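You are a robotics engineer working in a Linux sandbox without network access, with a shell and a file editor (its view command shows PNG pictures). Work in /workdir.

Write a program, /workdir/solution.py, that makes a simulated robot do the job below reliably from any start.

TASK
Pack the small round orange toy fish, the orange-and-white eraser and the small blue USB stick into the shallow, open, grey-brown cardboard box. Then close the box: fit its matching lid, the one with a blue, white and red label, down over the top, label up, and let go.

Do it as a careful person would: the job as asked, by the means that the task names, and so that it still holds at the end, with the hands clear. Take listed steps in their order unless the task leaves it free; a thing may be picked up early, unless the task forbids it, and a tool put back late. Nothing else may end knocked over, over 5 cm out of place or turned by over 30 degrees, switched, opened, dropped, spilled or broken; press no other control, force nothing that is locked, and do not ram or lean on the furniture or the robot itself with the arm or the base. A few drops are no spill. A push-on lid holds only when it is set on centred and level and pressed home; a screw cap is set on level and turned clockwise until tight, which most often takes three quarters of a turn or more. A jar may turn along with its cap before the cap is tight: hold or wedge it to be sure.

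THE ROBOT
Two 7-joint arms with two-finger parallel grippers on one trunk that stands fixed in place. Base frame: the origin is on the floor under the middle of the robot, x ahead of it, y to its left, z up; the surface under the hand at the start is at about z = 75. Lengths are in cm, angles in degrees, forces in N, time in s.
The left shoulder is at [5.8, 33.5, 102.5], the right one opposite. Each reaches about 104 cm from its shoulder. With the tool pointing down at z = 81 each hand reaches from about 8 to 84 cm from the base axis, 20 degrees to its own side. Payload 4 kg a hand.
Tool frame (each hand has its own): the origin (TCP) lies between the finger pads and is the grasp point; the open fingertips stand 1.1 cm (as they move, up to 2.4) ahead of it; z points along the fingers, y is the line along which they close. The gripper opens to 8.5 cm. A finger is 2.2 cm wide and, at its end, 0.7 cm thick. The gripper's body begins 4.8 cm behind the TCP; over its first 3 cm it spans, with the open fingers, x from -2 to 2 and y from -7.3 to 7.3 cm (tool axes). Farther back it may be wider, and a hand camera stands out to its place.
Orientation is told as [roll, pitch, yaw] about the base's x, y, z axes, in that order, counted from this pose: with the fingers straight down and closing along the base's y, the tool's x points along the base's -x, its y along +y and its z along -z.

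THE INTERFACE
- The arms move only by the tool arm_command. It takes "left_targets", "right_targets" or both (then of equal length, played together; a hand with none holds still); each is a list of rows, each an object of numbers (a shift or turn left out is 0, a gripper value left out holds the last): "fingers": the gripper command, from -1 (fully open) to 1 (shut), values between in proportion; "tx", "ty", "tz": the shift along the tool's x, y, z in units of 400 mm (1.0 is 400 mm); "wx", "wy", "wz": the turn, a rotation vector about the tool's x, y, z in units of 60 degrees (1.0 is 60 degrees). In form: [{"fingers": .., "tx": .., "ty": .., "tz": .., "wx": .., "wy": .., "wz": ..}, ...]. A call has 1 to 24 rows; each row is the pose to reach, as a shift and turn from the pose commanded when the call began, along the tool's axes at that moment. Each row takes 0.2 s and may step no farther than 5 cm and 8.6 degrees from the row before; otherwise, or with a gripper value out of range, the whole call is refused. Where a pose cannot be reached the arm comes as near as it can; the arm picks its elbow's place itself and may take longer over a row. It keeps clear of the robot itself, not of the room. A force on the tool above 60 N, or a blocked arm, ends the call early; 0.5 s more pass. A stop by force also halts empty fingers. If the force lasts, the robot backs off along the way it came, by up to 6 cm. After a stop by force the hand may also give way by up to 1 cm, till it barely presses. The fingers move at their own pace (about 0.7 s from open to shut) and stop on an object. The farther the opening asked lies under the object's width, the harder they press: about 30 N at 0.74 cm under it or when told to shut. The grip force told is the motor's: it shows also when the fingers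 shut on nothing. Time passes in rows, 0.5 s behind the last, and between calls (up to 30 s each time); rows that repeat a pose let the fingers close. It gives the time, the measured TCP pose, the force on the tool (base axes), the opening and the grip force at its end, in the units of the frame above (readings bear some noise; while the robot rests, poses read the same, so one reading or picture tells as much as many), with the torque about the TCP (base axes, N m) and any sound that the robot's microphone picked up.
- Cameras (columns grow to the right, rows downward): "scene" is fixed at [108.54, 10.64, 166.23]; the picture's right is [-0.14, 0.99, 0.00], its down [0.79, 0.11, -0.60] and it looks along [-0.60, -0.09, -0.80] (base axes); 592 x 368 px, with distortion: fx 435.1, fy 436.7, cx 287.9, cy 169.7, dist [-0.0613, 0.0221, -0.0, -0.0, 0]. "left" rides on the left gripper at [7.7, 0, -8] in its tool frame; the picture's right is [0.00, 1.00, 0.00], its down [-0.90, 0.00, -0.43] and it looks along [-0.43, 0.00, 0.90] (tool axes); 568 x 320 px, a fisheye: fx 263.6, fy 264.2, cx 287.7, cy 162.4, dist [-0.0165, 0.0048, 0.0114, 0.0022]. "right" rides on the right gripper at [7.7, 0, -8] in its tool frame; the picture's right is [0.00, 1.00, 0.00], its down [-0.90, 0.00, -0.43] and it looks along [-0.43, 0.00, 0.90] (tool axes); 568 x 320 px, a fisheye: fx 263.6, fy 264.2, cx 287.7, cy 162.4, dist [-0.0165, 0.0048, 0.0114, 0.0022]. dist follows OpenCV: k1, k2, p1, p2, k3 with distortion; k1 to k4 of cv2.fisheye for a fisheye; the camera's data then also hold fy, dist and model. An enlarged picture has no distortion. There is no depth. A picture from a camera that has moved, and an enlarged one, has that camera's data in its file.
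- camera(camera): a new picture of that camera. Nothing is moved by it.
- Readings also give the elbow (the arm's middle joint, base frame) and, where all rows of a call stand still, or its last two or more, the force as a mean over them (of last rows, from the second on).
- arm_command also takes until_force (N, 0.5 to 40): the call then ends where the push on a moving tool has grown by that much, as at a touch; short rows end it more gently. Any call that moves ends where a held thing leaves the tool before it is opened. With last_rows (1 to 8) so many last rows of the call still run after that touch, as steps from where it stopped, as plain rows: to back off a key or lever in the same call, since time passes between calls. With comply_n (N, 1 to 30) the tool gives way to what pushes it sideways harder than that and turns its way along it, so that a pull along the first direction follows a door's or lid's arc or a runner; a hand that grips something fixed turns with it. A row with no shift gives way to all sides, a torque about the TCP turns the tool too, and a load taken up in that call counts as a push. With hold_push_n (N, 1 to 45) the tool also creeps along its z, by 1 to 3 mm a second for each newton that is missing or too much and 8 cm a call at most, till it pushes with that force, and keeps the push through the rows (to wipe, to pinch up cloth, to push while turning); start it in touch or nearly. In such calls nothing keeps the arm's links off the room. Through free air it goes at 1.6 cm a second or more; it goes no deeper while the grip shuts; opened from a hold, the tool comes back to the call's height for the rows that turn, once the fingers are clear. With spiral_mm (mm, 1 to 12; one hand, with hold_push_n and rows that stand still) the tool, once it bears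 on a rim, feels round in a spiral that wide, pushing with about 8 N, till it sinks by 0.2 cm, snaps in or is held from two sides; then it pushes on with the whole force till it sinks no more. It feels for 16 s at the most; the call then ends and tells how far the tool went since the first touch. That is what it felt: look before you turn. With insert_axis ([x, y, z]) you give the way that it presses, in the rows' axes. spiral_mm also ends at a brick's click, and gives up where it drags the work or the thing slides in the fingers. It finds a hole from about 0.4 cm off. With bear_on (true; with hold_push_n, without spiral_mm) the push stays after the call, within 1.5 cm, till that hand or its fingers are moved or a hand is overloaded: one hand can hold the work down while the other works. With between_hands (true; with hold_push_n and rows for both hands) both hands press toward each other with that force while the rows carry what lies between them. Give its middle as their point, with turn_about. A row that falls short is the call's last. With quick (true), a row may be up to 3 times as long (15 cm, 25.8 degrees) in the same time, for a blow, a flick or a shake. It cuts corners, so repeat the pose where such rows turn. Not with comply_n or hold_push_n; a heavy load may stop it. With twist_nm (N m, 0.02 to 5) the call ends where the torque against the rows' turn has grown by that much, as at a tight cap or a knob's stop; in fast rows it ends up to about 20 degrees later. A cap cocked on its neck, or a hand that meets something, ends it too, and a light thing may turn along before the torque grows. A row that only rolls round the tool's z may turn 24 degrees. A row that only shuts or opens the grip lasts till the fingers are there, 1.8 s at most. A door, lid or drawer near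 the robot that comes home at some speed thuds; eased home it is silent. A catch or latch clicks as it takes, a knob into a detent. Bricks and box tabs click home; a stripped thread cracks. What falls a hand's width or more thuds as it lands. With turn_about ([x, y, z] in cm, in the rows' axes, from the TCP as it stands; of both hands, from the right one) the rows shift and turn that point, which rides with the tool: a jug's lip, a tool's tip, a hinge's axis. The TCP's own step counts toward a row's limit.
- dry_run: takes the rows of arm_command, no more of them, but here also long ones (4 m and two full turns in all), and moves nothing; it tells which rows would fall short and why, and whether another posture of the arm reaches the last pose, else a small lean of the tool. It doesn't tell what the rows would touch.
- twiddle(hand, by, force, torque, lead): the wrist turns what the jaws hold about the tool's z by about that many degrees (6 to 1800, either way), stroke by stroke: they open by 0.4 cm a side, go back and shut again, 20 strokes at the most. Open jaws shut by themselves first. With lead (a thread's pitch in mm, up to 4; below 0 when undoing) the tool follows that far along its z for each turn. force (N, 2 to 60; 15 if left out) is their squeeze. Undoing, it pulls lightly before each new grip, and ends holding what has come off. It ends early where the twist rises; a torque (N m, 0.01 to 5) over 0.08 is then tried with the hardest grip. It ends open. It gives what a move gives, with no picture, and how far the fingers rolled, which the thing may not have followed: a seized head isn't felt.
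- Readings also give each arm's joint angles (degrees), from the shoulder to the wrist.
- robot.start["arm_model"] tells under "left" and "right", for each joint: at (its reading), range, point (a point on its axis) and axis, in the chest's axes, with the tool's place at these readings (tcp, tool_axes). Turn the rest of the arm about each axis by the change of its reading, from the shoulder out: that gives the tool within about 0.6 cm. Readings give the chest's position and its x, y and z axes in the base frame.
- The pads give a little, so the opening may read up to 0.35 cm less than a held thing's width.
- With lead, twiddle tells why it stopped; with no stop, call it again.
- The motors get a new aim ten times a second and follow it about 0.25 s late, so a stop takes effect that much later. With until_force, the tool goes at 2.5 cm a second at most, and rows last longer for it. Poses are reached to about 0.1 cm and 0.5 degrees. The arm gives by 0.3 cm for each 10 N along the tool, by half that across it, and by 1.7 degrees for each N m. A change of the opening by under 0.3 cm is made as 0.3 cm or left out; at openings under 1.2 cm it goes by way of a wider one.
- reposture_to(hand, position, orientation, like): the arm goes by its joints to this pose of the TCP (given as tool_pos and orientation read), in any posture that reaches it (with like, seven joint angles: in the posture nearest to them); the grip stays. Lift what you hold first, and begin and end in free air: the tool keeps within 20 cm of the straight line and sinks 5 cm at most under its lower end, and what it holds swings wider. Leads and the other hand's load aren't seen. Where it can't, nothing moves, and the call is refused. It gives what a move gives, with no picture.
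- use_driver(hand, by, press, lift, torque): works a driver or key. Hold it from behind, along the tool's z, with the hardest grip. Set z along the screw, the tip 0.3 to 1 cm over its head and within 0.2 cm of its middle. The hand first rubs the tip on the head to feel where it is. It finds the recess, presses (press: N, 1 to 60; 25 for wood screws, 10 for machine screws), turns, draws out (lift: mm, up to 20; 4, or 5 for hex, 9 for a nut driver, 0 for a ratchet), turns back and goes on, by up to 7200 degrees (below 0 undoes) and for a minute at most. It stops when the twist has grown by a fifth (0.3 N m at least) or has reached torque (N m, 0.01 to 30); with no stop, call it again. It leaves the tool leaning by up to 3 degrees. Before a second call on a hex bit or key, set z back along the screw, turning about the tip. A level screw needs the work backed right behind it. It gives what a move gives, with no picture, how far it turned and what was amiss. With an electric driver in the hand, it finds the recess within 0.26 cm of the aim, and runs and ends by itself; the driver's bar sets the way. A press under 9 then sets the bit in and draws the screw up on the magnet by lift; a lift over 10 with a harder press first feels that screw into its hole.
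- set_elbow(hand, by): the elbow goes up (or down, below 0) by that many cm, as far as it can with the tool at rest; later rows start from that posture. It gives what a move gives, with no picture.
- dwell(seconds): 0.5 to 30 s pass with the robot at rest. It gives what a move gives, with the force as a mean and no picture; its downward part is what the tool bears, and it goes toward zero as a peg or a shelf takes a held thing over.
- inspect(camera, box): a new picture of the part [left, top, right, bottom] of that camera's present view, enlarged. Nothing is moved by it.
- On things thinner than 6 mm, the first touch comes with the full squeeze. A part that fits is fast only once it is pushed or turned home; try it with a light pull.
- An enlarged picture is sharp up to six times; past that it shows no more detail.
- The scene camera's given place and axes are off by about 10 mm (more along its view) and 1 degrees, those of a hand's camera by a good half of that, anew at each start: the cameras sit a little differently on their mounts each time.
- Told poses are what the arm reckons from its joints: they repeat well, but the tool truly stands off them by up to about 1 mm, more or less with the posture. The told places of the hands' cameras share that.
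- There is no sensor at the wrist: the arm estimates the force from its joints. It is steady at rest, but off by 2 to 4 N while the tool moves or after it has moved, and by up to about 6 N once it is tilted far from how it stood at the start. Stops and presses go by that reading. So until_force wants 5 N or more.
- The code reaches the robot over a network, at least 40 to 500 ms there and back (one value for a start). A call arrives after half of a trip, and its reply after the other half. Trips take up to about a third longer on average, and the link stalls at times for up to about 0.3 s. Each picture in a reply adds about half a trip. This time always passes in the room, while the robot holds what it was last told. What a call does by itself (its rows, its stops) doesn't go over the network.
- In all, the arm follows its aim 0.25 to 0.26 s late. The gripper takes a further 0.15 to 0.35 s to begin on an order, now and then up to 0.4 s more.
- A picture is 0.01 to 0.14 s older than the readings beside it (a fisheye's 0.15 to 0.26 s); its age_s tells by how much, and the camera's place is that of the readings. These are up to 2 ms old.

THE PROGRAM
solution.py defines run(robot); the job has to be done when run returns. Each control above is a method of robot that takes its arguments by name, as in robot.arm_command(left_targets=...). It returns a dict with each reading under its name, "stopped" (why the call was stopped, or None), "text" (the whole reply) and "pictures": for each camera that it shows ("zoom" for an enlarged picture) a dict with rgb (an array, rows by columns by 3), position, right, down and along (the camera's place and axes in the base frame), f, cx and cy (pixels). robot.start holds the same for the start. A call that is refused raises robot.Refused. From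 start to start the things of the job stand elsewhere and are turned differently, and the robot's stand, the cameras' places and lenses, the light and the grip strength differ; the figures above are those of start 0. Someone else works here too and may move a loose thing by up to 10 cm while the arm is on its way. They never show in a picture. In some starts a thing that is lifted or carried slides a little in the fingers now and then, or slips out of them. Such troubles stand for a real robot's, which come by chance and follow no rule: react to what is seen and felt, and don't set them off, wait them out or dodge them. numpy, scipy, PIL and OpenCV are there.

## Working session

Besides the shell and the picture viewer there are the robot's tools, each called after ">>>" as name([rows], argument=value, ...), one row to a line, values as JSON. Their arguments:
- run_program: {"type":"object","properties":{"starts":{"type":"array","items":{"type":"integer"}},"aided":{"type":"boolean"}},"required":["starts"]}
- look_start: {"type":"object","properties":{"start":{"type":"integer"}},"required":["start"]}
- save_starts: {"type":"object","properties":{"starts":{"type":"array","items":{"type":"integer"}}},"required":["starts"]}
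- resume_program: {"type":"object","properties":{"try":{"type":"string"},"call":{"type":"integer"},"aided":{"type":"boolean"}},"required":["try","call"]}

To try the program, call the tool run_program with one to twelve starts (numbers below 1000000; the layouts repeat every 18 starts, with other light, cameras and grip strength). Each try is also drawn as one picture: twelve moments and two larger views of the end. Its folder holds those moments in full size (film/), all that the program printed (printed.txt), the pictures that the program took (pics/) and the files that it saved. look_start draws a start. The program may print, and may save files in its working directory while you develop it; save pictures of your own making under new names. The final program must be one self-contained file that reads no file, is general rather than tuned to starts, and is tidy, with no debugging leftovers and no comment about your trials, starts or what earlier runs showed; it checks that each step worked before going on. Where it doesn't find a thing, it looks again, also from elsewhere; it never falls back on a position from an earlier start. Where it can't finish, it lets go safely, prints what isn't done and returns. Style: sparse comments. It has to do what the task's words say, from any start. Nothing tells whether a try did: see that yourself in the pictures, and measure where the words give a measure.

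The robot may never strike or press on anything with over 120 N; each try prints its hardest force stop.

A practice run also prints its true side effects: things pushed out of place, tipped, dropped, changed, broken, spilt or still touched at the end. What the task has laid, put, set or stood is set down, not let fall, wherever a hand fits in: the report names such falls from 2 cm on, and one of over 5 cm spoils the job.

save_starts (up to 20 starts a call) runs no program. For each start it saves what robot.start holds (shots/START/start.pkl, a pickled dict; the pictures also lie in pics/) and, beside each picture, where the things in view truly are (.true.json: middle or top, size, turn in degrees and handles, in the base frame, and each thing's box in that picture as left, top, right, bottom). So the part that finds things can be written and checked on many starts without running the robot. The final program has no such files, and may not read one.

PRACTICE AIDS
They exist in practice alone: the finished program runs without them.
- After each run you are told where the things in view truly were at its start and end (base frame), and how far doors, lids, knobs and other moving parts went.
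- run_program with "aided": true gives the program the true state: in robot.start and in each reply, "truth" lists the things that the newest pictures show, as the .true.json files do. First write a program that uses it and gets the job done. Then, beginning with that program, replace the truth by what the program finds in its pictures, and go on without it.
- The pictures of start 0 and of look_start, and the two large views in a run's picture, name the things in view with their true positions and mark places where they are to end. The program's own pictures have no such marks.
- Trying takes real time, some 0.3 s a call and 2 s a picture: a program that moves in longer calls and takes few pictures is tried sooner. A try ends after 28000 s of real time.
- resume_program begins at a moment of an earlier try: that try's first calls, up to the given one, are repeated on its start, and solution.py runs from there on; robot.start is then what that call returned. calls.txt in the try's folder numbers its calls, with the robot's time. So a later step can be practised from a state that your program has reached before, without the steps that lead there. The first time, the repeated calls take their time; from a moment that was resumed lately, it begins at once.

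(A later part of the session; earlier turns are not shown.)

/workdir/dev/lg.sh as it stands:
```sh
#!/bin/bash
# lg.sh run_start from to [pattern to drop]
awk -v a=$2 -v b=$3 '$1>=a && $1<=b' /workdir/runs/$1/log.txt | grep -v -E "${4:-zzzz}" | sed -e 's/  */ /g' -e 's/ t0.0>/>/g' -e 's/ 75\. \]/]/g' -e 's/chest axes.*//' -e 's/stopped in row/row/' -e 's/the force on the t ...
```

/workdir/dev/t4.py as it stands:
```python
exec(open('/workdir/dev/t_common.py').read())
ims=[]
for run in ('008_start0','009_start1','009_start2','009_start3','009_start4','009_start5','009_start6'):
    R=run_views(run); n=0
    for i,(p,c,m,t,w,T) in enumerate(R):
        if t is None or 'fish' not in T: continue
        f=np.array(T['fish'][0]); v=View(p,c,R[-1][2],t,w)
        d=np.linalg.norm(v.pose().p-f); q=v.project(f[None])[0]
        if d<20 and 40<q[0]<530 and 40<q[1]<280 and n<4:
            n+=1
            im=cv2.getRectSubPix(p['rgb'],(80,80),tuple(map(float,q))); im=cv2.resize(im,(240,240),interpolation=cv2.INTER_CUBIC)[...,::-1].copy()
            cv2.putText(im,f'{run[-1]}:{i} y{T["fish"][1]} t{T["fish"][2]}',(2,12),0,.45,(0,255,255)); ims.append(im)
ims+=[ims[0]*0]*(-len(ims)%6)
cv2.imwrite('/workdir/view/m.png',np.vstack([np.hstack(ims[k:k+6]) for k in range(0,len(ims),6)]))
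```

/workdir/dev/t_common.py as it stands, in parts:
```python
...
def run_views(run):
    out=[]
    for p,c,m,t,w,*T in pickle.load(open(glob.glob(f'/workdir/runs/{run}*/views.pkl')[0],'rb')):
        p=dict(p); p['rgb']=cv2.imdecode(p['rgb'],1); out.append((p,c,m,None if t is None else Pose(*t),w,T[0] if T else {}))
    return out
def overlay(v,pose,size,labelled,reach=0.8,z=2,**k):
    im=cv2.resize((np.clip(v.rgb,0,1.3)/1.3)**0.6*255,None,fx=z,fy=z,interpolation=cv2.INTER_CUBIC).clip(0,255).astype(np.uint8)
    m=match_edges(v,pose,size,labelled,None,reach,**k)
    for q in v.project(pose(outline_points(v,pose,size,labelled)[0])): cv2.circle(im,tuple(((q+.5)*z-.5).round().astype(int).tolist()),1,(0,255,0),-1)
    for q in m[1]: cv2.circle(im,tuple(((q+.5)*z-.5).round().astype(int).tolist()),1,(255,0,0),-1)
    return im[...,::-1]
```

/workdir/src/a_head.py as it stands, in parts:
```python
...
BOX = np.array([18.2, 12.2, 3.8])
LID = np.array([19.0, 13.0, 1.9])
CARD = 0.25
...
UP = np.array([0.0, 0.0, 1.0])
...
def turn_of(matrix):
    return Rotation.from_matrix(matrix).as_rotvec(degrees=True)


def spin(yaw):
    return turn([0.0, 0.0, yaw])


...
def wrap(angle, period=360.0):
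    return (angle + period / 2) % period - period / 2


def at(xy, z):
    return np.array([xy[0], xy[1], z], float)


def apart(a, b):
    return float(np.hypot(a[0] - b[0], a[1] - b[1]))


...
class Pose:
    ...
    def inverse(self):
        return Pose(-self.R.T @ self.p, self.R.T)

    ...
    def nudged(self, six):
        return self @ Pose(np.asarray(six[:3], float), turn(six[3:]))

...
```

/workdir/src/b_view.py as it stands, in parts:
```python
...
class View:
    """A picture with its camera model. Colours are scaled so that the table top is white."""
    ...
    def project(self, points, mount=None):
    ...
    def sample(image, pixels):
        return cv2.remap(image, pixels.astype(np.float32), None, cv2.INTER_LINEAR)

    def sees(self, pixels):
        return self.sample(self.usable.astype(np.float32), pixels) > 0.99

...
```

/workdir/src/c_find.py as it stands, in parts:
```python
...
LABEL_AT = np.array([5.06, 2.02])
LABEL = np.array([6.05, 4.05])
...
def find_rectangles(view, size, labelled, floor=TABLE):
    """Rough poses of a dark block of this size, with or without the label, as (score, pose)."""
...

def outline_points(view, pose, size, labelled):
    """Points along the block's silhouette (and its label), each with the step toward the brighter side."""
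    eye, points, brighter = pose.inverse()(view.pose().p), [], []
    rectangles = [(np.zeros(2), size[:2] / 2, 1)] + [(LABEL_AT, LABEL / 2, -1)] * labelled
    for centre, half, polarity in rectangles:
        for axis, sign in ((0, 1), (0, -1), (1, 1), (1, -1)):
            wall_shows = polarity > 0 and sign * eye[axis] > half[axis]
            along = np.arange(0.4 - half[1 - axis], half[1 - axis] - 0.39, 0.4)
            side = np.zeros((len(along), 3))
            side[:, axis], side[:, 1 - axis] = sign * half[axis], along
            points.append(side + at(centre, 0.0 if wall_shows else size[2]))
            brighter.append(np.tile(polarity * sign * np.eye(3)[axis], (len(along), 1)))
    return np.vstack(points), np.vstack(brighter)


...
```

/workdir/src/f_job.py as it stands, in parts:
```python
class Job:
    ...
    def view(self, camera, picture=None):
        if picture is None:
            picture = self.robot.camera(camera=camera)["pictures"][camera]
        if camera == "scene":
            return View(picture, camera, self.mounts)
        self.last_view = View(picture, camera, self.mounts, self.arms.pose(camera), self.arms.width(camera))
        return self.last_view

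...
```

View /workdir/view/m.png

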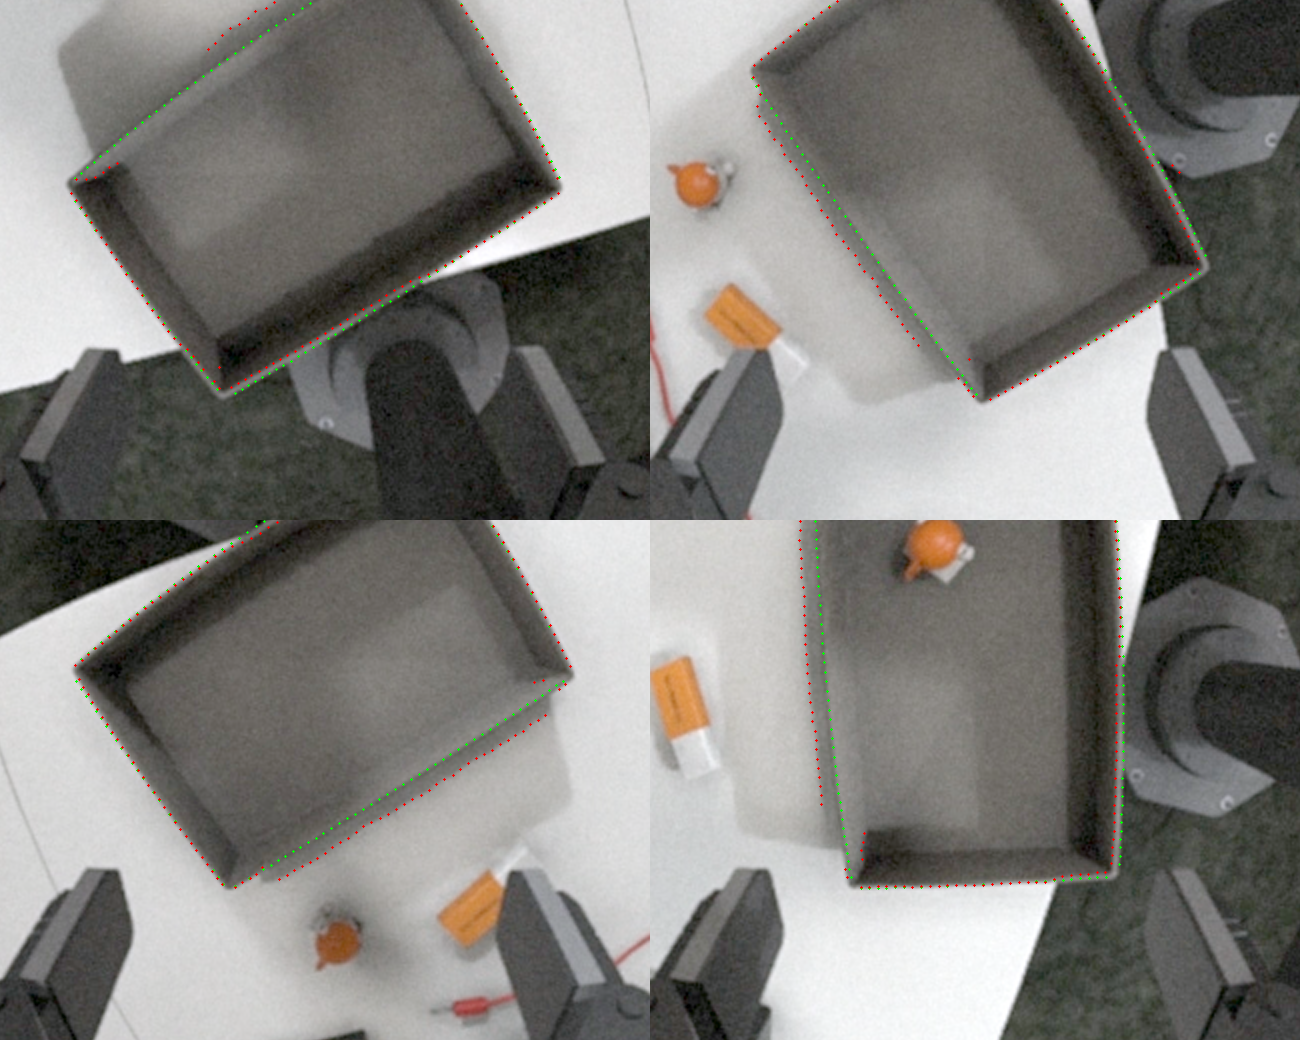

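```bash
cd /workdir; sed -i 's/d<20 and/d<23 and/; s/n<4/n<3/' dev/t4.py; python3 dev/t4.py
```

```text
Traceback (most recent call last):
  File "/workdir/dev/t4.py", line 13, in <module>
    ims+=[ims[0]*0]*(-len(ims)%6)
          ~~~^^^
IndexError: list index out of range
```

View /workdir/view/m.png

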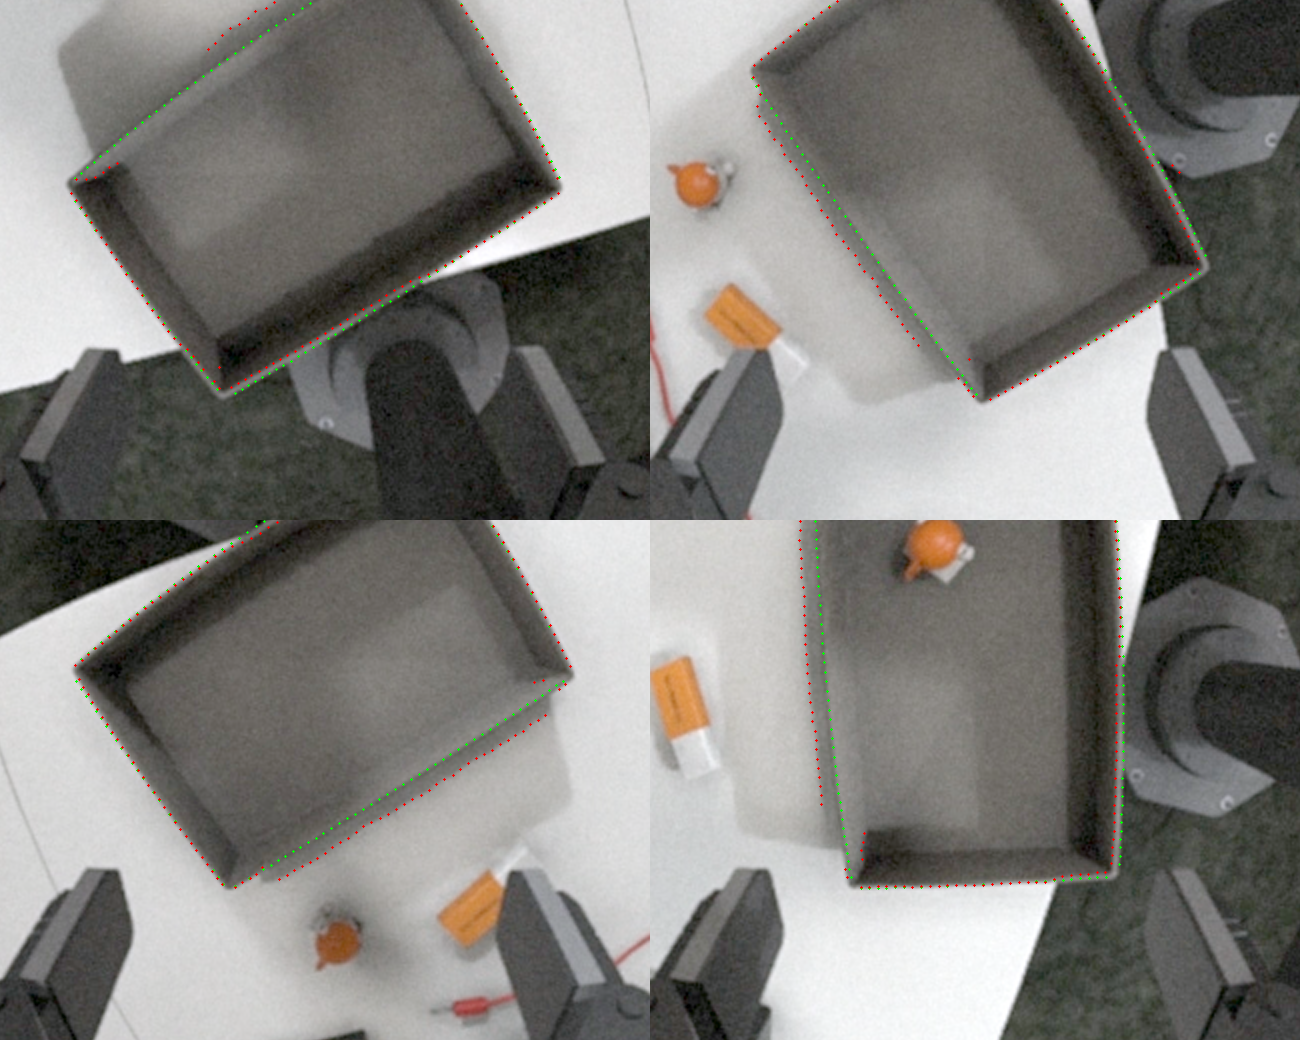

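```bash
cd /workdir; sed -i "s/T\[0\] if T else {}))/{{'toy fish':'fish','eraser':'eraser','usb stick':'usb','flat cardboard box':'box','cardboard box lid':'lid'}[k]:v for k,v in T[0].items()} if T else {}))/" dev/t_common.py; sed -i 's/d<23 and/d<20.5 and/' dev/t4.py; python3 dev/t4.py && echo ok; dev/lg.sh 009_start3 62 100 | head -30;  dev/lg.sh 009_start6 76 121 'fit_block'
```

```text
ok
 66.7 NOT ARRIVED left <[ 32. 50. 100.] y90.0> <[ 32.2 49.9 100.17] y89.7 t0.2> q[-37.7, 3.9, -5.1, 111.2, 0.5, 65.0, 122.7] 
 71.8 sight [ vright15 eraser 3.00] -> [S([60.35 0.4 ] y90 w2.4 m1.0)]
 71.8 find_item -> S([60.35 0.4 ] y90 w2.4 m1.0)
 71.8 > pick [ right eraser S([60.35 0.4 ] y90 w2.4 m1.0)]
 71.8 plan_pick [ right eraser S([60.35 0.4 ] y90 w2.4 m1.0) <[ 49.28 -19.3] y78.6>] -> [<[60.35 0.4 77.53] y-90.0> 4.65]
 73.4 sight [ vright16 eraser 3.00] -> [S([60.35 0.32] y90 w2.3 m0.7)]
 73.4 plan_pick [ right eraser S([60.35 0.32] y90 w2.3 m0.7) <[ 49.28 -19.3] y78.6>] -> [<[60.35 0.32 77.53] y-90.0> 4.65]
 79.0 grip call 42: w 8.52,2.21 f 0.1,22.2
 80.5 pick -> True
 80.5 > place [ right eraser]
 81.9 plan_place [ right eraser <[ 49.28 -19.3] y78.6> ] -> <[ 49.07 -22.83 77.93] y-91.9>
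 85.0 TRUTH eraser ([49.1, -21.5, 82.3], 88.0, 0)
 85.0 fit_block [[vright17] <[ 49.28 -19.3] y78.6> BOX]reach=0.80 -> Fit(<[ 50.36 -13.89] y78.7> sh[0.85] sl0.493 BAD)
 85.0 > refind_box [ right]
 86.8 TRUTH eraser ([49.1, -21.3, 90.6], 88.0, 10)
 86.8 fit_block [[vright18] <[ 49.5 -19.5] y80.0> BOX] -> Fit(<[ 49.28 -19.46] y78.9> sh[0.7] sl0.032 good)
 86.8 refind_box -> None
 86.8 plan_place [ right eraser <[ 49.28 -19.46] y78.9> ] -> <[ 49.1 -22.99 77.93] y-92.1>
 89.2 TRUTH eraser ([49.2, -21.7, 82.3], 88.0, 0)
 89.2 fit_block [[vright19] <[ 49.28 -19.46] y78.9> BOX]reach=0.80 -> Fit(<[ 50.39 -13.69] y78.7> sh[0.82] sl0.449 BAD)
 89.2 > refind_box [ right]
 91.0 TRUTH eraser ([49.1, -21.4, 90.5], 88.0, 8)
 91.0 fit_block [[vright20] <[ 49.5 -19.5] y80.0> BOX] -> Fit(<[ 49.31 -19.47] y78.9> sh[0.7] sl0.032 good)
 91.0 refind_box -> None
 91.0 plan_place [ right eraser <[ 49.31 -19.47] y78.9> ] -> <[ 49.13 -23.01 77.93] y-92.2>
 93.4 TRUTH eraser ([49.2, -21.7, 82.2], 88.0, 2)
 93.4 fit_block [[vright21] <[ 49.31 -19.47] y78.9> BOX]reach=0.80 -> Fit(<[ 49.01 -20.72] y78.8> sh[0.82] sl1.125 BAD)
 93.4 > refind_box [ right]
 95.1 TRUTH eraser ([49.2, -21.4, 90.5], 88.0, 8)
 95.1 fit_block [[vright22] <[ 49.5 -19.5] y80.0> BOX] -> Fit(<[ 49.27 -19.46] y78.9> sh[0.66] sl0.033 good)
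 77.7 sight [ vright15 eraser 3.00] -> [S([54.6 11.69] y-9 w2.4 m0.4)]
 77.7 find_item -> S([54.6 11.69] y-9 w2.4 m0.4)
 77.7 > pick [ right eraser S([54.6 11.69] y-9 w2.4 m0.4)]
 77.7 plan_pick [ right eraser S([54.6 11.69] y-9 w2.4 m0.4) <[ 59.4 -16.38] y82.4>] -> [<[54.6 11.69 77.53] y-9.5> 4.65]
 81.4 sight [ vright16 eraser 3.00] -> [S([54.66 11.66] y-10 w2.4 m0.6)]
 81.4 plan_pick [ right eraser S([54.66 11.66] y-10 w2.4 m0.6) <[ 59.4 -16.38] y82.4>] -> [<[54.66 11.66 77.53] y-9.8> 4.65]
 86.8 grip call 41: w 8.52,0.0 f 0.1,28.8
 91.4 pick -> False
 91.4 > find_item [ eraser]
 93.3 TRUTH eraser ([61.0, 12.2, 75.6], -11.0, 0)
 93.3 sight [ vright17 eraser 3.00] -> [S([60.03 12.46] y-10 w2.4 m0.6)]
 101.6 sight [ vleft18 eraser 3.00] -> [S([59.95 12.51] y-11 w2.4 m0.4)]
 101.6 find_item -> S([59.95 12.51] y-11 w2.4 m0.4)
 101.6 > pick [ left eraser S([59.95 12.51] y-11 w2.4 m0.4)]
 101.6 plan_pick [ left eraser S([59.95 12.51] y-11 w2.4 m0.4) <[ 59.4 -16.38] y82.4>] -> [<[59.95 12.51 77.53] y-11.3> 3.45]
 105.8 sight [ vleft19 eraser 3.00] -> [S([60. 12.53] y-11 w2.4 m0.5)]
 105.8 plan_pick [ left eraser S([60. 12.53] y-11 w2.4 m0.5) <[ 59.4 -16.38] y82.4>] -> [<[60. 12.53 77.53] y-2.9> 3.45]
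 107.7 STOP call 52: row 7 (left hand): force L[60.02, 12.46, 78.59] R[31.99, -49.98, 99.98] w3.48,8.48
 113.2 pick -> False
 113.2 > find_item [ eraser]
 114.8 sight [ vleft20 eraser 3.00] -> [S([60. 12.57] y-11 w2.4 m0.3)]
 114.8 find_item -> S([60. 12.57] y-11 w2.4 m0.3)
 114.8 > pick [ left eraser S([60. 12.57] y-11 w2.4 m0.3)]
 114.8 plan_pick [ left eraser S([60. 12.57] y-11 w2.4 m0.3) <[ 59.4 -16.38] y82.4>] -> [<[59.51 12.67 77.53] y-11.3> 3.45]
 116.9 sight [ vleft21 eraser 3.00] -> [S([59.97 12.53] y-11 w2.4 m0.5)]
 116.9 plan_pick [ left eraser S([59.97 12.53] y-11 w2.4 m0.5) <[ 59.4 -16.38] y82.4>] -> [<[59.97 12.53 77.53] y-2.9> 3.45]
 118.8 STOP call 59: row 7 (left hand): force L[59.98, 12.49, 78.63] R[31.99, -49.98, 99.98] w3.44,8.48
```

View /workdir/view/m.png

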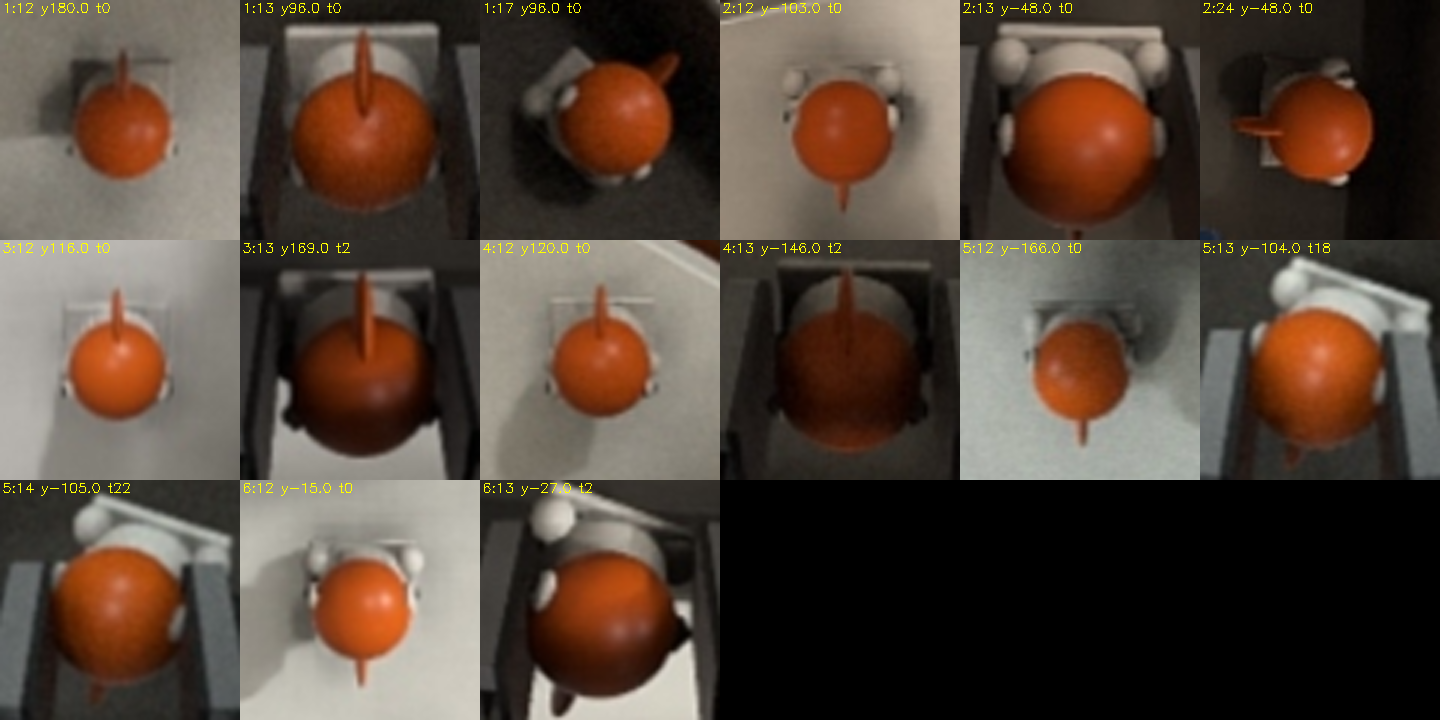

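```bash
cd /workdir; python3 - <<'E'
s=open('src/c_find.py').read()
s=s[:s.index('def outline_points')]
s+='''def outline_points(view, pose, size):
    """Points on the block's edges, their outward directions, and the worth of a rising and a falling step there."""
    eye, parts = pose.inverse()(view.pose().p), []
    inner = (LABEL_AT, LABEL / 2, (0.0, 1.0)) if size is LID else (np.zeros(2), size[:2] / 2 - CARD, (0.6, 0.3))
    for ring, (centre, half, worth) in enumerate(((np.zeros(2), size[:2] / 2, (1.0, 0.7)), inner)):
        for axis, sign in product((0, 1), (1, -1)):
            wall_shows = ring == 0 and sign * eye[axis] > half[axis]
            along = np.arange(0.6 - half[1 - axis], half[1 - axis] - 0.59, 0.4)
            outward = sign * np.eye(3)[axis]
            middle = at(centre, 0.0 if wall_shows else size[2]) + half[axis] * outward
            parts += [(middle + u * np.eye(3)[1 - axis], outward, worth) for u in along]
    return [np.array(column) for column in zip(*parts)]


class Edges:
    """The steps in brightness found on short lines across the block's expected edges."""

    STEP = 0.25

    def __init__(self, view, pose, size, reach, mount=None):
        points, outward, worth = outline_points(view, pose, size)
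        pixels = view.project(pose(points), mount)
        tangent = (view.project(pose(points + 0.1 * np.cross(UP, outward)), mount) - pixels) / 0.1
        scale = np.linalg.norm(tangent, axis=1, keepdims=True)
        normal = np.column_stack([tangent[:, 1], -tangent[:, 0]]) / np.maximum(scale, 1e-6)
        normal *= np.sign(np.sum(normal * (view.project(pose(points + 0.1 * outward), mount) - pixels), 1))[:, None]
        span = np.ceil(reach * np.median(scale)) + 5
        self.offsets = np.arange(-span, span + 0.1, self.STEP)
        lines = pixels[:, None] + self.offsets[:, None] * normal[:, None]
        profile = np.mean([view.sample(view.value, lines + u * tangent[:, None]) for u in np.linspace(-0.4, 0.4, 7)], 0)
        slope = ndimage.gaussian_filter1d(profile, 0.6 / self.STEP, order=1, mode="nearest") / self.STEP
        contrast = np.abs(slope) / (profile + 0.1)
        strength = contrast**2 / (contrast**2 + 0.025**2) * np.minimum(0.6 + 2 * contrast, 1.0)
        peak = (np.abs(slope) == ndimage.maximum_filter1d(np.abs(slope), 5)) & view.sees(lines)
        self.steps = peak * strength * np.where(slope > 0, worth[:, :1], worth[:, 1:])
        self.view, self.points, self.pixels, self.normal = view, points, pixels, normal
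        self.worth = worth.max(1) * view.sees(pixels[None])[0]

    def shifts(self, pose, mount=None):
        return np.sum((self.view.project(pose(self.points), mount) - self.pixels) * self.normal, 1)

    def support(self, shifts, blur):
        """For each row of shifts, how much edge lies under the points."""
        response = ndimage.gaussian_filter1d(self.steps, blur / self.STEP) * blur / self.STEP * np.sqrt(2 * np.pi)
        index = np.clip(((shifts - self.offsets[0]) / self.STEP + 0.5).astype(int), 0, len(self.offsets) - 1)
        return response[np.arange(len(self.points)), index].sum(-1)

    def match(self, shifts, blur):
        """The step nearest to each point, as its offset and its weight."""
        near = self.steps * np.exp(-0.5 * ((self.offsets - shifts[:, None]) / blur) ** 2)
        return self.offsets[near.argmax(1)], near.max(1)


def search_pose(views, pose, size, spread):
    """The pose within about spread that puts the most edge under the outline, by sampling ever more narrowly."""
    edges = [Edges(view, pose, size, 2.5 * max(spread[:3]) + 0.2 * max(spread[3:])) for view in views]
    gains = [np.array([edge.shifts(pose.nudged(0.1 * step)) / 0.1 for step in np.diag(spread)]) for edge in edges]
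    random, mean, covariance = np.random.default_rng(0), np.zeros(6), np.eye(6)
    for count, blur in ((6000, 1.6), (3000, 1.3), (1500, 1.0), (1500, 0.8), (1000, 0.7), (1000, 0.7)):
        trials = random.multivariate_normal(mean, covariance, count) * (np.array(spread) > 0)
        score = sum(edge.support(trials @ gain, blur) for edge, gain in zip(edges, gains)) - np.sum(trials**2, 1)
        best = trials[np.argsort(-score)[:40]]
        mean, covariance = best[0], np.cov(best.T) + 1e-6 * np.eye(6)
    return pose.nudged(mean * spread)


@dataclass
class Fit:
    pose: Pose
    mounts: dict
    share: float
    slack: float

    @property
    def good(self):
        return self.share > 0.4 and self.slack < 0.2


# How far a guess may be off: along x, y and z in cm, and about them in degrees.
ROUGH = (0.7, 0.7, 0.0, 0.0, 0.0, 3.0)
KNOWN = (0.2, 0.2, 0.0, 0.0, 0.0, 0.8)
HELD = (0.3, 0.3, 0.25, 1.2, 1.2, 0.8)
ASKEW = (0.8, 0.8, 0.8, 5.0, 4.0, 3.0)
UNCALIBRATED = (0.9, 0.9, 0.4, 0.6, 0.6, 3.0)
MOUNT = (0.4, 0.4, 0.4, 0.5, 0.5, 0.5)


def fit_block(views, guess, size, spread=ROUGH, calibrate=False):
    """Fit the block's pose to its edges in the views; with calibrate, also the mount of their camera."""
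    free, camera = np.flatnonzero(spread), views[0].camera
    if calibrate:
        poses = [search_pose([view], guess, size, UNCALIBRATED) for view in views]
    else:
        poses = [search_pose(views, guess, size, spread)] * len(views)
    first = guess.inverse() @ poses[0]
    scales = np.concatenate([np.take(spread, free), MOUNT if calibrate else []])
    x = np.zeros(len(scales))
    x[: len(free)] = np.concatenate([first.p, turn_of(first.R)])[free]

    def unpack(x):
        six = np.zeros(6)
        six[free] = x[: len(free)]
        return guess.nudged(six), x[len(free) :] if calibrate else None

    def errors(x):
        return [(edge.shifts(*unpack(x)) - offset) * np.sqrt(weight) for edge, (offset, weight) in zip(edges, matches)]

    mount = None
    for blur in (1.2, 1.0, 0.8):
        edges = [Edges(view, pose, size, 0.0, mount) for view, pose in zip(views, poses)]
        matches = [edge.match(np.zeros(len(edge.points)), blur) for edge in edges]
        x = least_squares(lambda x: np.concatenate(errors(x) + [0.6 * x / scales]), x, loss="soft_l1", f_scale=0.7).x
        pose, mount = unpack(x)
        poses = [pose] * len(views)
    share = sum(weight.sum() for _, weight in matches) / max(sum(edge.worth.sum() for edge in edges), 40.0)
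    # slack: how far the block could shift or turn on the table unnoticed, in cm at its corners
    moves = np.diag([0.1, 0.1, 0, 0, 0, 0.5])[[0, 1, 5]]
    gains = [
        [(edge.shifts(pose.nudged(move), mount) - edge.shifts(pose, mount)) / 0.1 * weight for move in moves]
        for edge, (_, weight) in zip(edges, matches)
    ]
    slack = 1 / max(np.linalg.svd(np.hstack(gains), compute_uv=False)[-1], 0.01)
    return Fit(pose, {camera: mount} if calibrate else {}, float(share), float(slack))


'''
open('src/c_find.py','w').write(s)
E
cat > dev/t5.py <<'E'
exec(open('/workdir/dev/t_common.py').read())
import re,time
def truth(T,n):
    c,y,t=T[n]; return Pose(np.array([c[0],c[1],c[2]-(0.95 if n=='lid' else 1.9)]),spin(y))
def err(p,t,per=180): return f'd{(p.p-t.p)} y{wrap(p.yaw-t.yaw,per):5.1f} t{p.tilt:.1f}'
if __name__=='__main__':
  for run in sys.argv[1:]:
    R=run_views(run); log=open(glob.glob(f'/workdir/runs/{run}*/log.txt')[0]).read()
    M={k:np.zeros(6) for k in('scene','left','right')}
    for m in re.finditer(r'fit_block \[\[(.*?)\] <\[(.*?)\] y(.*?) t.*?> (LID|BOX).*calibrate=True',log):
        ids=[int(re.sub(r'\D','',x)) for x in m[1].split()]; size=LID if m[4]=='LID' else BOX
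        V=[View(R[i][0],R[i][1],M,R[i][3],R[i][4]) for i in ids]
        g=Pose(np.array(m[2].split(),float),spin(float(m[3]))); t0=time.time()
        f=fit_block(V,g,size,calibrate=True); T=truth(R[ids[-1]][5],m[4].lower()); T.p[2]=75
        print(run,m[4],err(f.pose,T),f'sh{f.share:.2f} sl{f.slack:.3f}',f.mounts,f'{time.time()-t0:.1f}s')
        M.update(f.mounts)
    pickle.dump(M,open(f'/workdir/dev/M_{run}.pkl','wb'))
E
python3 dev/t5.py 009_start{1,2,3,4,5,6}; grep -h calibrate=True runs/009*/log.txt | sed -e 's/.*-> Fit//' -e 's/  */ /g'
```

```text
009_start1 LID d[0.04 0.11 0.  ] y  0.0 t0.0 sh0.79 sl0.013 {'right': array([-0.59,  0.44,  0.27,  0.26, -0.12,  0.01])} 0.2s
009_start1 BOX d[0.01 0.03 0.  ] y -0.0 t0.0 sh0.58 sl0.014 {'left': array([ 0.  , -0.34, -1.24, -0.56,  0.1 , -0.04])} 0.2s
009_start2 LID d[ 0.05 -0.12  0.  ] y -0.3 t0.0 sh0.90 sl0.011 {'right': array([ 0.61,  0.23, -0.02,  0.22, -0.57, -0.27])} 0.2s
009_start2 BOX d[0.14 0.07 0.  ] y -0.4 t0.0 sh0.64 sl0.013 {'left': array([-0.42,  0.21, -0.12, -0.31, -0.53, -0.  ])} 0.2s
009_start3 LID d[-0.09 -0.04  0.  ] y -0.5 t0.0 sh0.84 sl0.012 {'right': array([ 0.52, -0.39,  0.03,  0.21,  0.16, -0.01])} 0.2s
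009_start3 BOX d[ 0.04 -0.04  0.  ] y -0.0 t0.0 sh0.56 sl0.015 {'left': array([-0.34,  0.03, -1.08,  0.62, -0.29,  0.46])} 0.2s
009_start4 LID d[-0.07 -0.02  0.  ] y  0.3 t0.0 sh0.87 sl0.013 {'right': array([ 0.4 , -0.35, -0.7 , -0.43, -0.11, -0.18])} 0.2s
009_start4 BOX d[-0.11 -0.18  0.  ] y -1.4 t0.0 sh0.55 sl0.019 {'left': array([ 0.49,  1.06, -0.4 ,  0.92, -0.57,  1.26])} 0.2s
009_start5 LID d[-0.09  0.    0.  ] y -0.3 t0.0 sh0.88 sl0.012 {'right': array([ 0.35,  0.32, -0.75,  0.17, -0.74, -0.16])} 0.2s
009_start5 BOX d[0.03 0.03 0.  ] y  0.3 t0.0 sh0.64 sl0.013 {'left': array([ 0.39,  0.27, -0.59,  0.29, -0.15,  0.08])} 0.2s
009_start6 LID d[-0.11 -0.09  0.  ] y  0.3 t0.0 sh0.72 sl0.013 {'right': array([ 0.22, -0.48,  1.37,  0.17,  0.16,  0.1 ])} 0.2s
009_start6 BOX d[-0.18  0.14  0.  ] y -4.1 t0.0 sh0.53 sl0.017 {'left': array([ 1.01,  0.36, -0.47, -0.56, -1.82,  3.3 ])} 0.2s
(<[ 49.25 -31.39 75. ] y131.1 t0.0> sh[0.93 0.73 0.78] sl0.015 {'right': array([-0.58, 0.44, 0.29, 0.26, -0.15, -0.04])} good)
(<[ 53. -11.49 75. ] y4.7 t0.0> sh[0.82 0.95 0.95] sl0.018 {'left': array([ 0.06, -0.35, -1.33, -0.57, -0.06, 0.1 ])} good)
(<[ 59.06 -37.93 75. ] y-2.4 t0.0> sh[1. 0.95 0.91] sl0.012 {'right': array([ 0.61, 0.27, -0.01, 0.3 , -0.56, -0.22])} good)
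(<[ 50.07 -13.94 75. ] y41.5 t0.0> sh[0.73 0.89 0.92] sl0.016 {'left': array([-0.46, 0.22, -0.17, -0.31, -0.44, 0.04])} good)
(<[ 50.91 -40.85 75. ] y-24.4 t0.0> sh[0.94 0.9 0.83] sl0.014 {'right': array([ 0.49, -0.42, 0.04, 0.14, 0.24, -0.06])} good)
(<[ 49.34 -19.32 75. ] y78.6 t0.0> sh[0.75 0.74 0.85] sl0.017 {'left': array([-0.28, 0.11, -1.13, 0.74, -0.48, 0.76])} good)
(<[ 63.64 -57.11 75. ] y87.6 t0.0> sh[1. 0.83 0.81] sl0.014 {'right': array([ 0.4 , -0.38, -0.68, -0.48, -0.07, -0.5 ])} good)
(<[ 57.5 -28.62 75. ] y124.7 t0.0> sh[0.74 0.93 0.87] sl0.026 {'left': array([ 0.57, 0.98, -0.5 , 0.77, -0.72, 1.29])} good)
(<[ 50.92 -37.2 75. ] y4.6 t0.0> sh[1. 0.94 0.88] sl0.013 {'right': array([ 0.36, 0.31, -0.74, 0.14, -0.78, -0.07])} good)
(<[ 54.32 -17.41 75. ] y-1.3 t0.0> sh[0.84 0.81 1. ] sl0.015 {'left': array([ 0.32, 0.09, -0.72, -0.03, -0.03, 0.75])} good)
(<[ 51.3 -60.39 75. ] y107.4 t0.0> sh[0.76 0.61 0.74] sl0.015 {'right': array([ 0.27, -0.57, 1.37, -0.05, 0.06, -0.04])} good)
(<[ 59.42 -16.39 75. ] y82.4 t0.0> sh[0.74 0.96 0.8 ] sl0.017 {'left': array([ 0.26, 0.23, -0.71, -0.26, 0.43, -0.1 ])} good)
```

```bash
cd /workdir; sed -i 's/^UNCALIBRATED = .*/UNCALIBRATED = (0.9, 0.9, 0.8, 0.6, 0.6, 3.0)/; s/^MOUNT = .*/MOUNT = (0.45, 0.45, 0.8, 0.5, 0.5, 0.4)/' src/c_find.py; python3 dev/t5.py 009_start{1,2,3,4,5,6} | grep BOX
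python3 - <<'E'
s=open('/workdir/dev/t_common.py').read()
s=s[:s.index('def overlay')]+'''def overlay(v,pose,size,z=1.5,mount=None):
    im=cv2.resize((np.clip(v.rgb,0,1.3)/1.3)**0.6*255,None,fx=z,fy=z,interpolation=cv2.INTER_CUBIC).clip(0,255).astype(np.uint8)
    e=Edges(v,pose,size,0,mount); o,w=e.match(np.zeros(len(e.points)),0.8)
    for q,k in zip(e.pixels,w): cv2.circle(im,tuple(((q+.5)*z-.5).round().astype(int).tolist()),1,(0,255,0) if k>0.2 else (255,0,0),-1)
    return im[...,::-1]
def sheet(ims,cols,path='/workdir/view/m.png'):
    ims=list(ims)+[ims[0]*0]*(-len(ims)%cols)
    cv2.imwrite(path,np.vstack([np.hstack(ims[k:k+cols]) for k in range(0,len(ims),cols)]))
'''
open('/workdir/dev/t_common.py','w').write(s)
E
cat > dev/t4.py <<'E'
__name__='x'
exec(open('/workdir/dev/t5.py').read())
R=run_views('009_start6'); M={k:np.zeros(6) for k in('scene','left','right')}
ims=[]
for i in (8,9,10):
    v=View(R[i][0],R[i][1],M,R[i][3],R[i][4]); T=truth(R[i][5],'box')
    p=search_pose([v],T,BOX,UNCALIBRATED); print(err(p,T)); ims.append(overlay(v,p,BOX)[:,200:680])
sheet(ims,3)
E
python3 dev/t4.py
```

```text
009_start1 BOX d[0.01 0.03 0.  ] y -0.0 t0.0 sh0.58 sl0.014 {'left': array([ 0.01, -0.34, -1.23, -0.57,  0.09, -0.03])} 0.2s
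009_start2 BOX d[0.14 0.07 0.  ] y -0.5 t0.0 sh0.64 sl0.013 {'left': array([-0.41,  0.22, -0.12, -0.29, -0.54,  0.01])} 0.2s
009_start3 BOX d[ 0.04 -0.05  0.  ] y -0.0 t0.0 sh0.56 sl0.015 {'left': array([-0.34,  0.03, -1.08,  0.63, -0.28,  0.48])} 0.2s
009_start4 BOX d[ 0.07 -0.12  0.  ] y  0.3 t0.0 sh0.57 sl0.018 {'left': array([ 0.53,  0.56, -0.55, -0.08, -0.42, -0.36])} 0.2s
009_start5 BOX d[0.03 0.03 0.  ] y  0.4 t0.0 sh0.64 sl0.013 {'left': array([ 0.39,  0.27, -0.59,  0.29, -0.15,  0.07])} 0.2s
009_start6 BOX d[-0.17  0.13  0.  ] y -4.1 t0.0 sh0.52 sl0.017 {'left': array([ 0.99,  0.35, -0.48, -0.58, -1.8 ,  3.28])} 0.2s
d[ 0.31  0.35 -0.69] y -0.8 t0.2
d[ 0.31 -0.3  -0.66] y -0.7 t0.2
d[-0.25 -0.38 -0.86] y -0.6 t0.5
```

```bash
cd /workdir; grep calibrate=True runs/009_start6/log.txt | cut -c1-100; cat > dev/t4.py <<'E'
__name__='x'
exec(open('/workdir/dev/t5.py').read())
R=run_views('009_start6'); M={k:np.zeros(6) for k in('scene','left','right')}
ims=[]
log=open('/workdir/runs/009_start6/log.txt').read()
m=list(re.finditer(r'fit_block \[\[(.*?)\] <\[(.*?)\] y(.*?) t.*?> (LID|BOX).*calibrate=True',log))[1]
g=Pose(np.array(m[2].split(),float),spin(float(m[3])))
for i in (8,9,10):
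    v=View(R[i][0],R[i][1],M,R[i][3],R[i][4]); T=truth(R[i][5],'box')
    p=search_pose([v],g,BOX,UNCALIBRATED); print(err(p,T), find_rectangles(v,BOX,False)[0][1].yaw); ims.append(overlay(v,p,BOX)[:,200:680])
sheet(ims,3)
E
python3 dev/t4.py
```

```text
  18.0  fit_block [[vright4 vright5 vright6] <[ 52.  -61.5  75. ] y105.0 t0.0> LID True]calibrate=Tr
  39.5  fit_block [[vleft8 vleft9 vleft10] <[ 60.  -16.5  75. ] y85.0 t0.0> BOX False]calibrate=True
d[ 0.31  0.33 -0.66] y -0.9 t0.5 80.0
d[ 0.34 -0.31 -0.66] y -0.7 t0.3 85.0
d[-0.17  0.56 -0.83] y -0.6 t0.4 80.0
```

View /workdir/view/m.png

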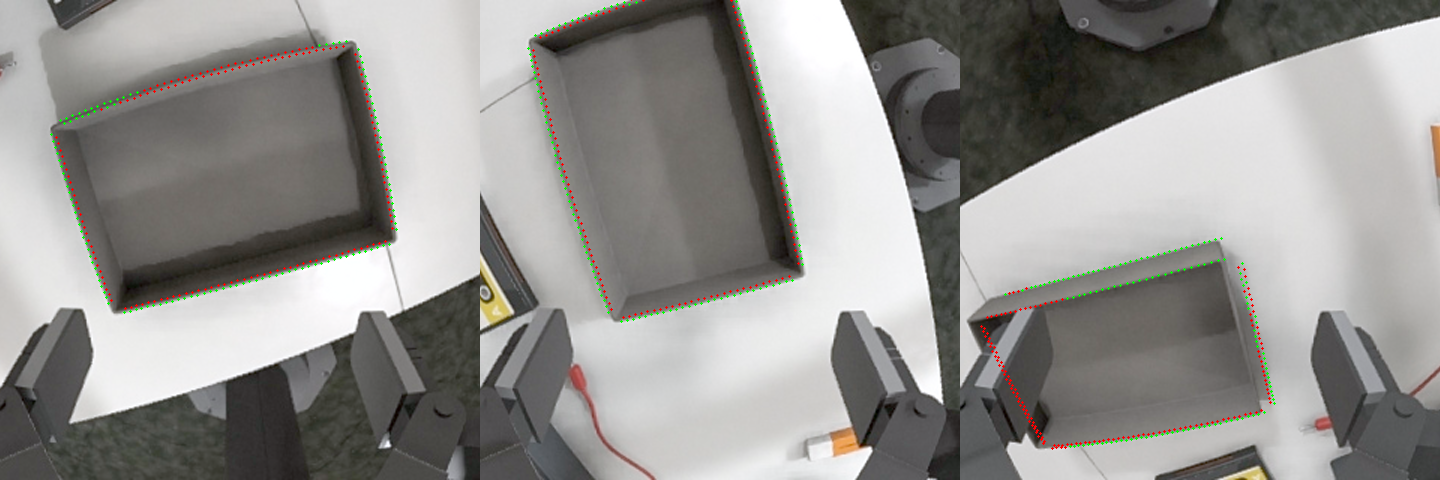

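```bash
cd /workdir; python3 - <<'E'
s=open('src/c_find.py').read()
a=s.index('    random, mean, covariance'); b=s.index('@dataclass\nclass Fit')
s=s[:a]+'''    random, best = np.random.default_rng(0), np.zeros((40, 6))
    for index, blur in enumerate((3.0, 2.5, 2.0, 1.6, 1.3, 1.0, 0.8, 0.8)):
        trials = best[random.integers(0, 40, 2500)] + random.multivariate_normal(np.zeros(6), 0.3 * np.cov(best.T), 2500)
        fresh = random.random(trials.shape) < (0.15 if index else 1.0)
        trials = np.vstack([np.where(fresh, 1.2 * random.normal(size=trials.shape), trials), best]) * np.sign(spread)
        score = sum(edge.support(trials @ gain, blur) for edge, gain in zip(edges, gains)) - np.sum(trials**2, 1)
        best = trials[np.argsort(-score)[:40]]
    return pose.nudged(best[0] * spread)


'''+s[b:]
s=s.replace("(0.6, 0.3))","(0.5, 0.25))")
open('src/c_find.py','w').write(s)
E
python3 dev/t5.py 009_start{1,2,3,4,5,6} | grep BOX
cat > dev/t6.py <<'E'
__name__='x'
exec(open('/workdir/dev/t5.py').read())
rng=np.random.default_rng(1); bad=[]
for name,size in (('box',BOX),('lid',LID)):
  for run in sys.argv[1:]:
    R=run_views(run); M=pickle.load(open(f'/workdir/dev/M_{run}.pkl','rb')); E=[]
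    for i,(p,c,m,t,w,T) in enumerate(R):
        if t is None or name not in T or T['lid'][0][2]>76: continue
        v=View(p,c,M,t,w); P=truth(T,name); P.p[2]=75
        if apart(v.pose().p,P.p)>9 or v.pose().p[2]>106 or w<8: continue
        g=P.nudged(rng.normal(size=6)*ROUGH); f=fit_block([v],g,size)
        e=np.r_[(f.pose.p-P.p)[:2],wrap(f.pose.yaw-P.yaw),f.share,f.slack]; E.append(e)
        if np.hypot(*e[:2])>0.3 or abs(e[2])>1.1 or not f.good: print('   !',run,i,c,e)
    E=np.array(E); print(name,run,len(E),'mean',E.mean(0),'sd',E.std(0),'minshare',E[:,3].min().round(2))
E
python3 dev/t6.py 009_start{1,2,3,4,5,6}
```

```text
009_start1 BOX d[0.01 0.03 0.  ] y -0.1 t0.0 sh0.61 sl0.014 {'left': array([ 0.  , -0.34, -1.24, -0.57,  0.09, -0.01])} 0.3s
009_start2 BOX d[0.14 0.07 0.  ] y -0.5 t0.0 sh0.66 sl0.014 {'left': array([-0.4 ,  0.22, -0.12, -0.29, -0.57, -0.01])} 0.3s
009_start3 BOX d[ 0.04 -0.04  0.  ] y -0.1 t0.0 sh0.59 sl0.015 {'left': array([-0.33,  0.02, -1.08,  0.61, -0.32,  0.52])} 0.3s
009_start4 BOX d[ 0.07 -0.12  0.  ] y  0.3 t0.0 sh0.59 sl0.018 {'left': array([ 0.54,  0.55, -0.55, -0.09, -0.43, -0.37])} 0.3s
009_start5 BOX d[0.02 0.03 0.  ] y  0.3 t0.0 sh0.67 sl0.013 {'left': array([ 0.37,  0.25, -0.59,  0.26, -0.11,  0.11])} 0.3s
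009_start6 BOX d[-0.17  0.13  0.  ] y -4.1 t0.0 sh0.55 sl0.017 {'left': array([ 0.96,  0.32, -0.5 , -0.64, -1.72,  3.24])} 0.3s
   ! 009_start1 12 left [-1.59 -0.17 -0.06  0.78  0.35]
box 009_start1 8 mean [-0.19 -0.   -0.09  0.64  0.06] sd [0.53 0.07 0.04 0.06 0.11] minshare 0.57
box 009_start2 7 mean [ 0.14  0.08 -0.49  0.65  0.02] sd [0.01 0.02 0.05 0.04 0.  ] minshare 0.61
box 009_start3 4 mean [ 0.01 -0.03 -0.16  0.52  0.03] sd [0.03 0.01 0.06 0.02 0.  ] minshare 0.5
box 009_start4 7 mean [-0.01 -0.07  0.32  0.55  0.03] sd [0.08 0.08 0.1  0.02 0.  ] minshare 0.52
box 009_start5 3 mean [0.02 0.03 0.33 0.62 0.02] sd [0.02 0.01 0.01 0.03 0.  ] minshare 0.58
   ! 009_start6 7 left [-0.19  0.42 -4.31  0.46  0.04]
   ! 009_start6 8 left [-0.18  0.09 -4.06  0.51  0.03]
   ! 009_start6 9 left [-0.14  0.15 -4.29  0.62  0.02]
   ! 009_start6 14 left [-0.1   0.22 -4.21  0.52  0.03]
   ! 009_start6 31 left [-0.18  0.02 -4.12  0.51  0.03]
   ! 009_start6 37 left [-0.11  0.25 -4.33  0.54  0.03]
box 009_start6 6 mean [-0.15  0.19 -4.22  0.53  0.03] sd [0.04 0.13 0.1  0.05 0.  ] minshare 0.46
lid 009_start1 30 mean [0.01 0.11 0.02 0.84 0.02] sd [0.05 0.03 0.24 0.04 0.  ] minshare 0.72
lid 009_start2 30 mean [ 0.06 -0.07 -0.3   0.92  0.02] sd [0.04 0.1  0.24 0.03 0.  ] minshare 0.82
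lid 009_start3 4 mean [-0.09 -0.05 -0.47  0.86  0.02] sd [0.02 0.02 0.06 0.05 0.  ] minshare 0.79
lid 009_start4 4 mean [-0.06 -0.03  0.25  0.85  0.02] sd [0.01 0.02 0.07 0.04 0.  ] minshare 0.81
lid 009_start5 4 mean [-0.08 -0.   -0.34  0.9   0.02] sd [0.03 0.02 0.01 0.03 0.  ] minshare 0.87
   ! 009_start6 42 right [-0.1  -0.04  1.16  0.75  0.02]
lid 009_start6 7 mean [-0.1  -0.09  0.49  0.71  0.02] sd [0.01 0.02 0.29 0.03 0.  ] minshare 0.66
```

```bash
cd /workdir; cat > dev/t4.py <<'E'
__name__='x'
exec(open('/workdir/dev/t5.py').read())
R=run_views('009_start6'); M={k:np.zeros(6) for k in('scene','left','right')}
g=Pose(np.array([60,-16.5,75]),spin(85))
i=10
v=View(R[i][0],R[i][1],M,R[i][3],R[i][4]); T=truth(R[i][5],'box')
for gg in (g,T):
    p=search_pose([v],gg,BOX,UNCALIBRATED); e=Edges(v,p,BOX,0); print(err(p,T),e.support(np.zeros(len(e.points)),0.8), gg.inverse()(v.pose().p))
    e=Edges(v,gg,BOX,3); s=e.shifts(p); print(e.support(s,0.8))
    gain=np.array([e.shifts(gg.nudged(0.1 * step)) / 0.1 for step in np.eye(6)]); d=gg.inverse()@p; print(np.abs(np.r_[d.p,turn_of(d.R)]@gain-s).max(), e.offsets[-1],np.abs(s).max())
E
python3 dev/t4.py
```

```text
d[-0.18  0.55 -0.81] y -0.5 t0.3 100.65248448925946 [ 9.29 13.52 24.83]
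108.49814213070962
0.3766144244998735 31.0 13.964259664061563
d[-0.27 -0.38 -0.82] y -0.6 t0.3 103.62943106317985 [ 8.78 13.23 24.83]
103.2355081986951
0.20153888924539132 32.0 6.2299827239402585
```

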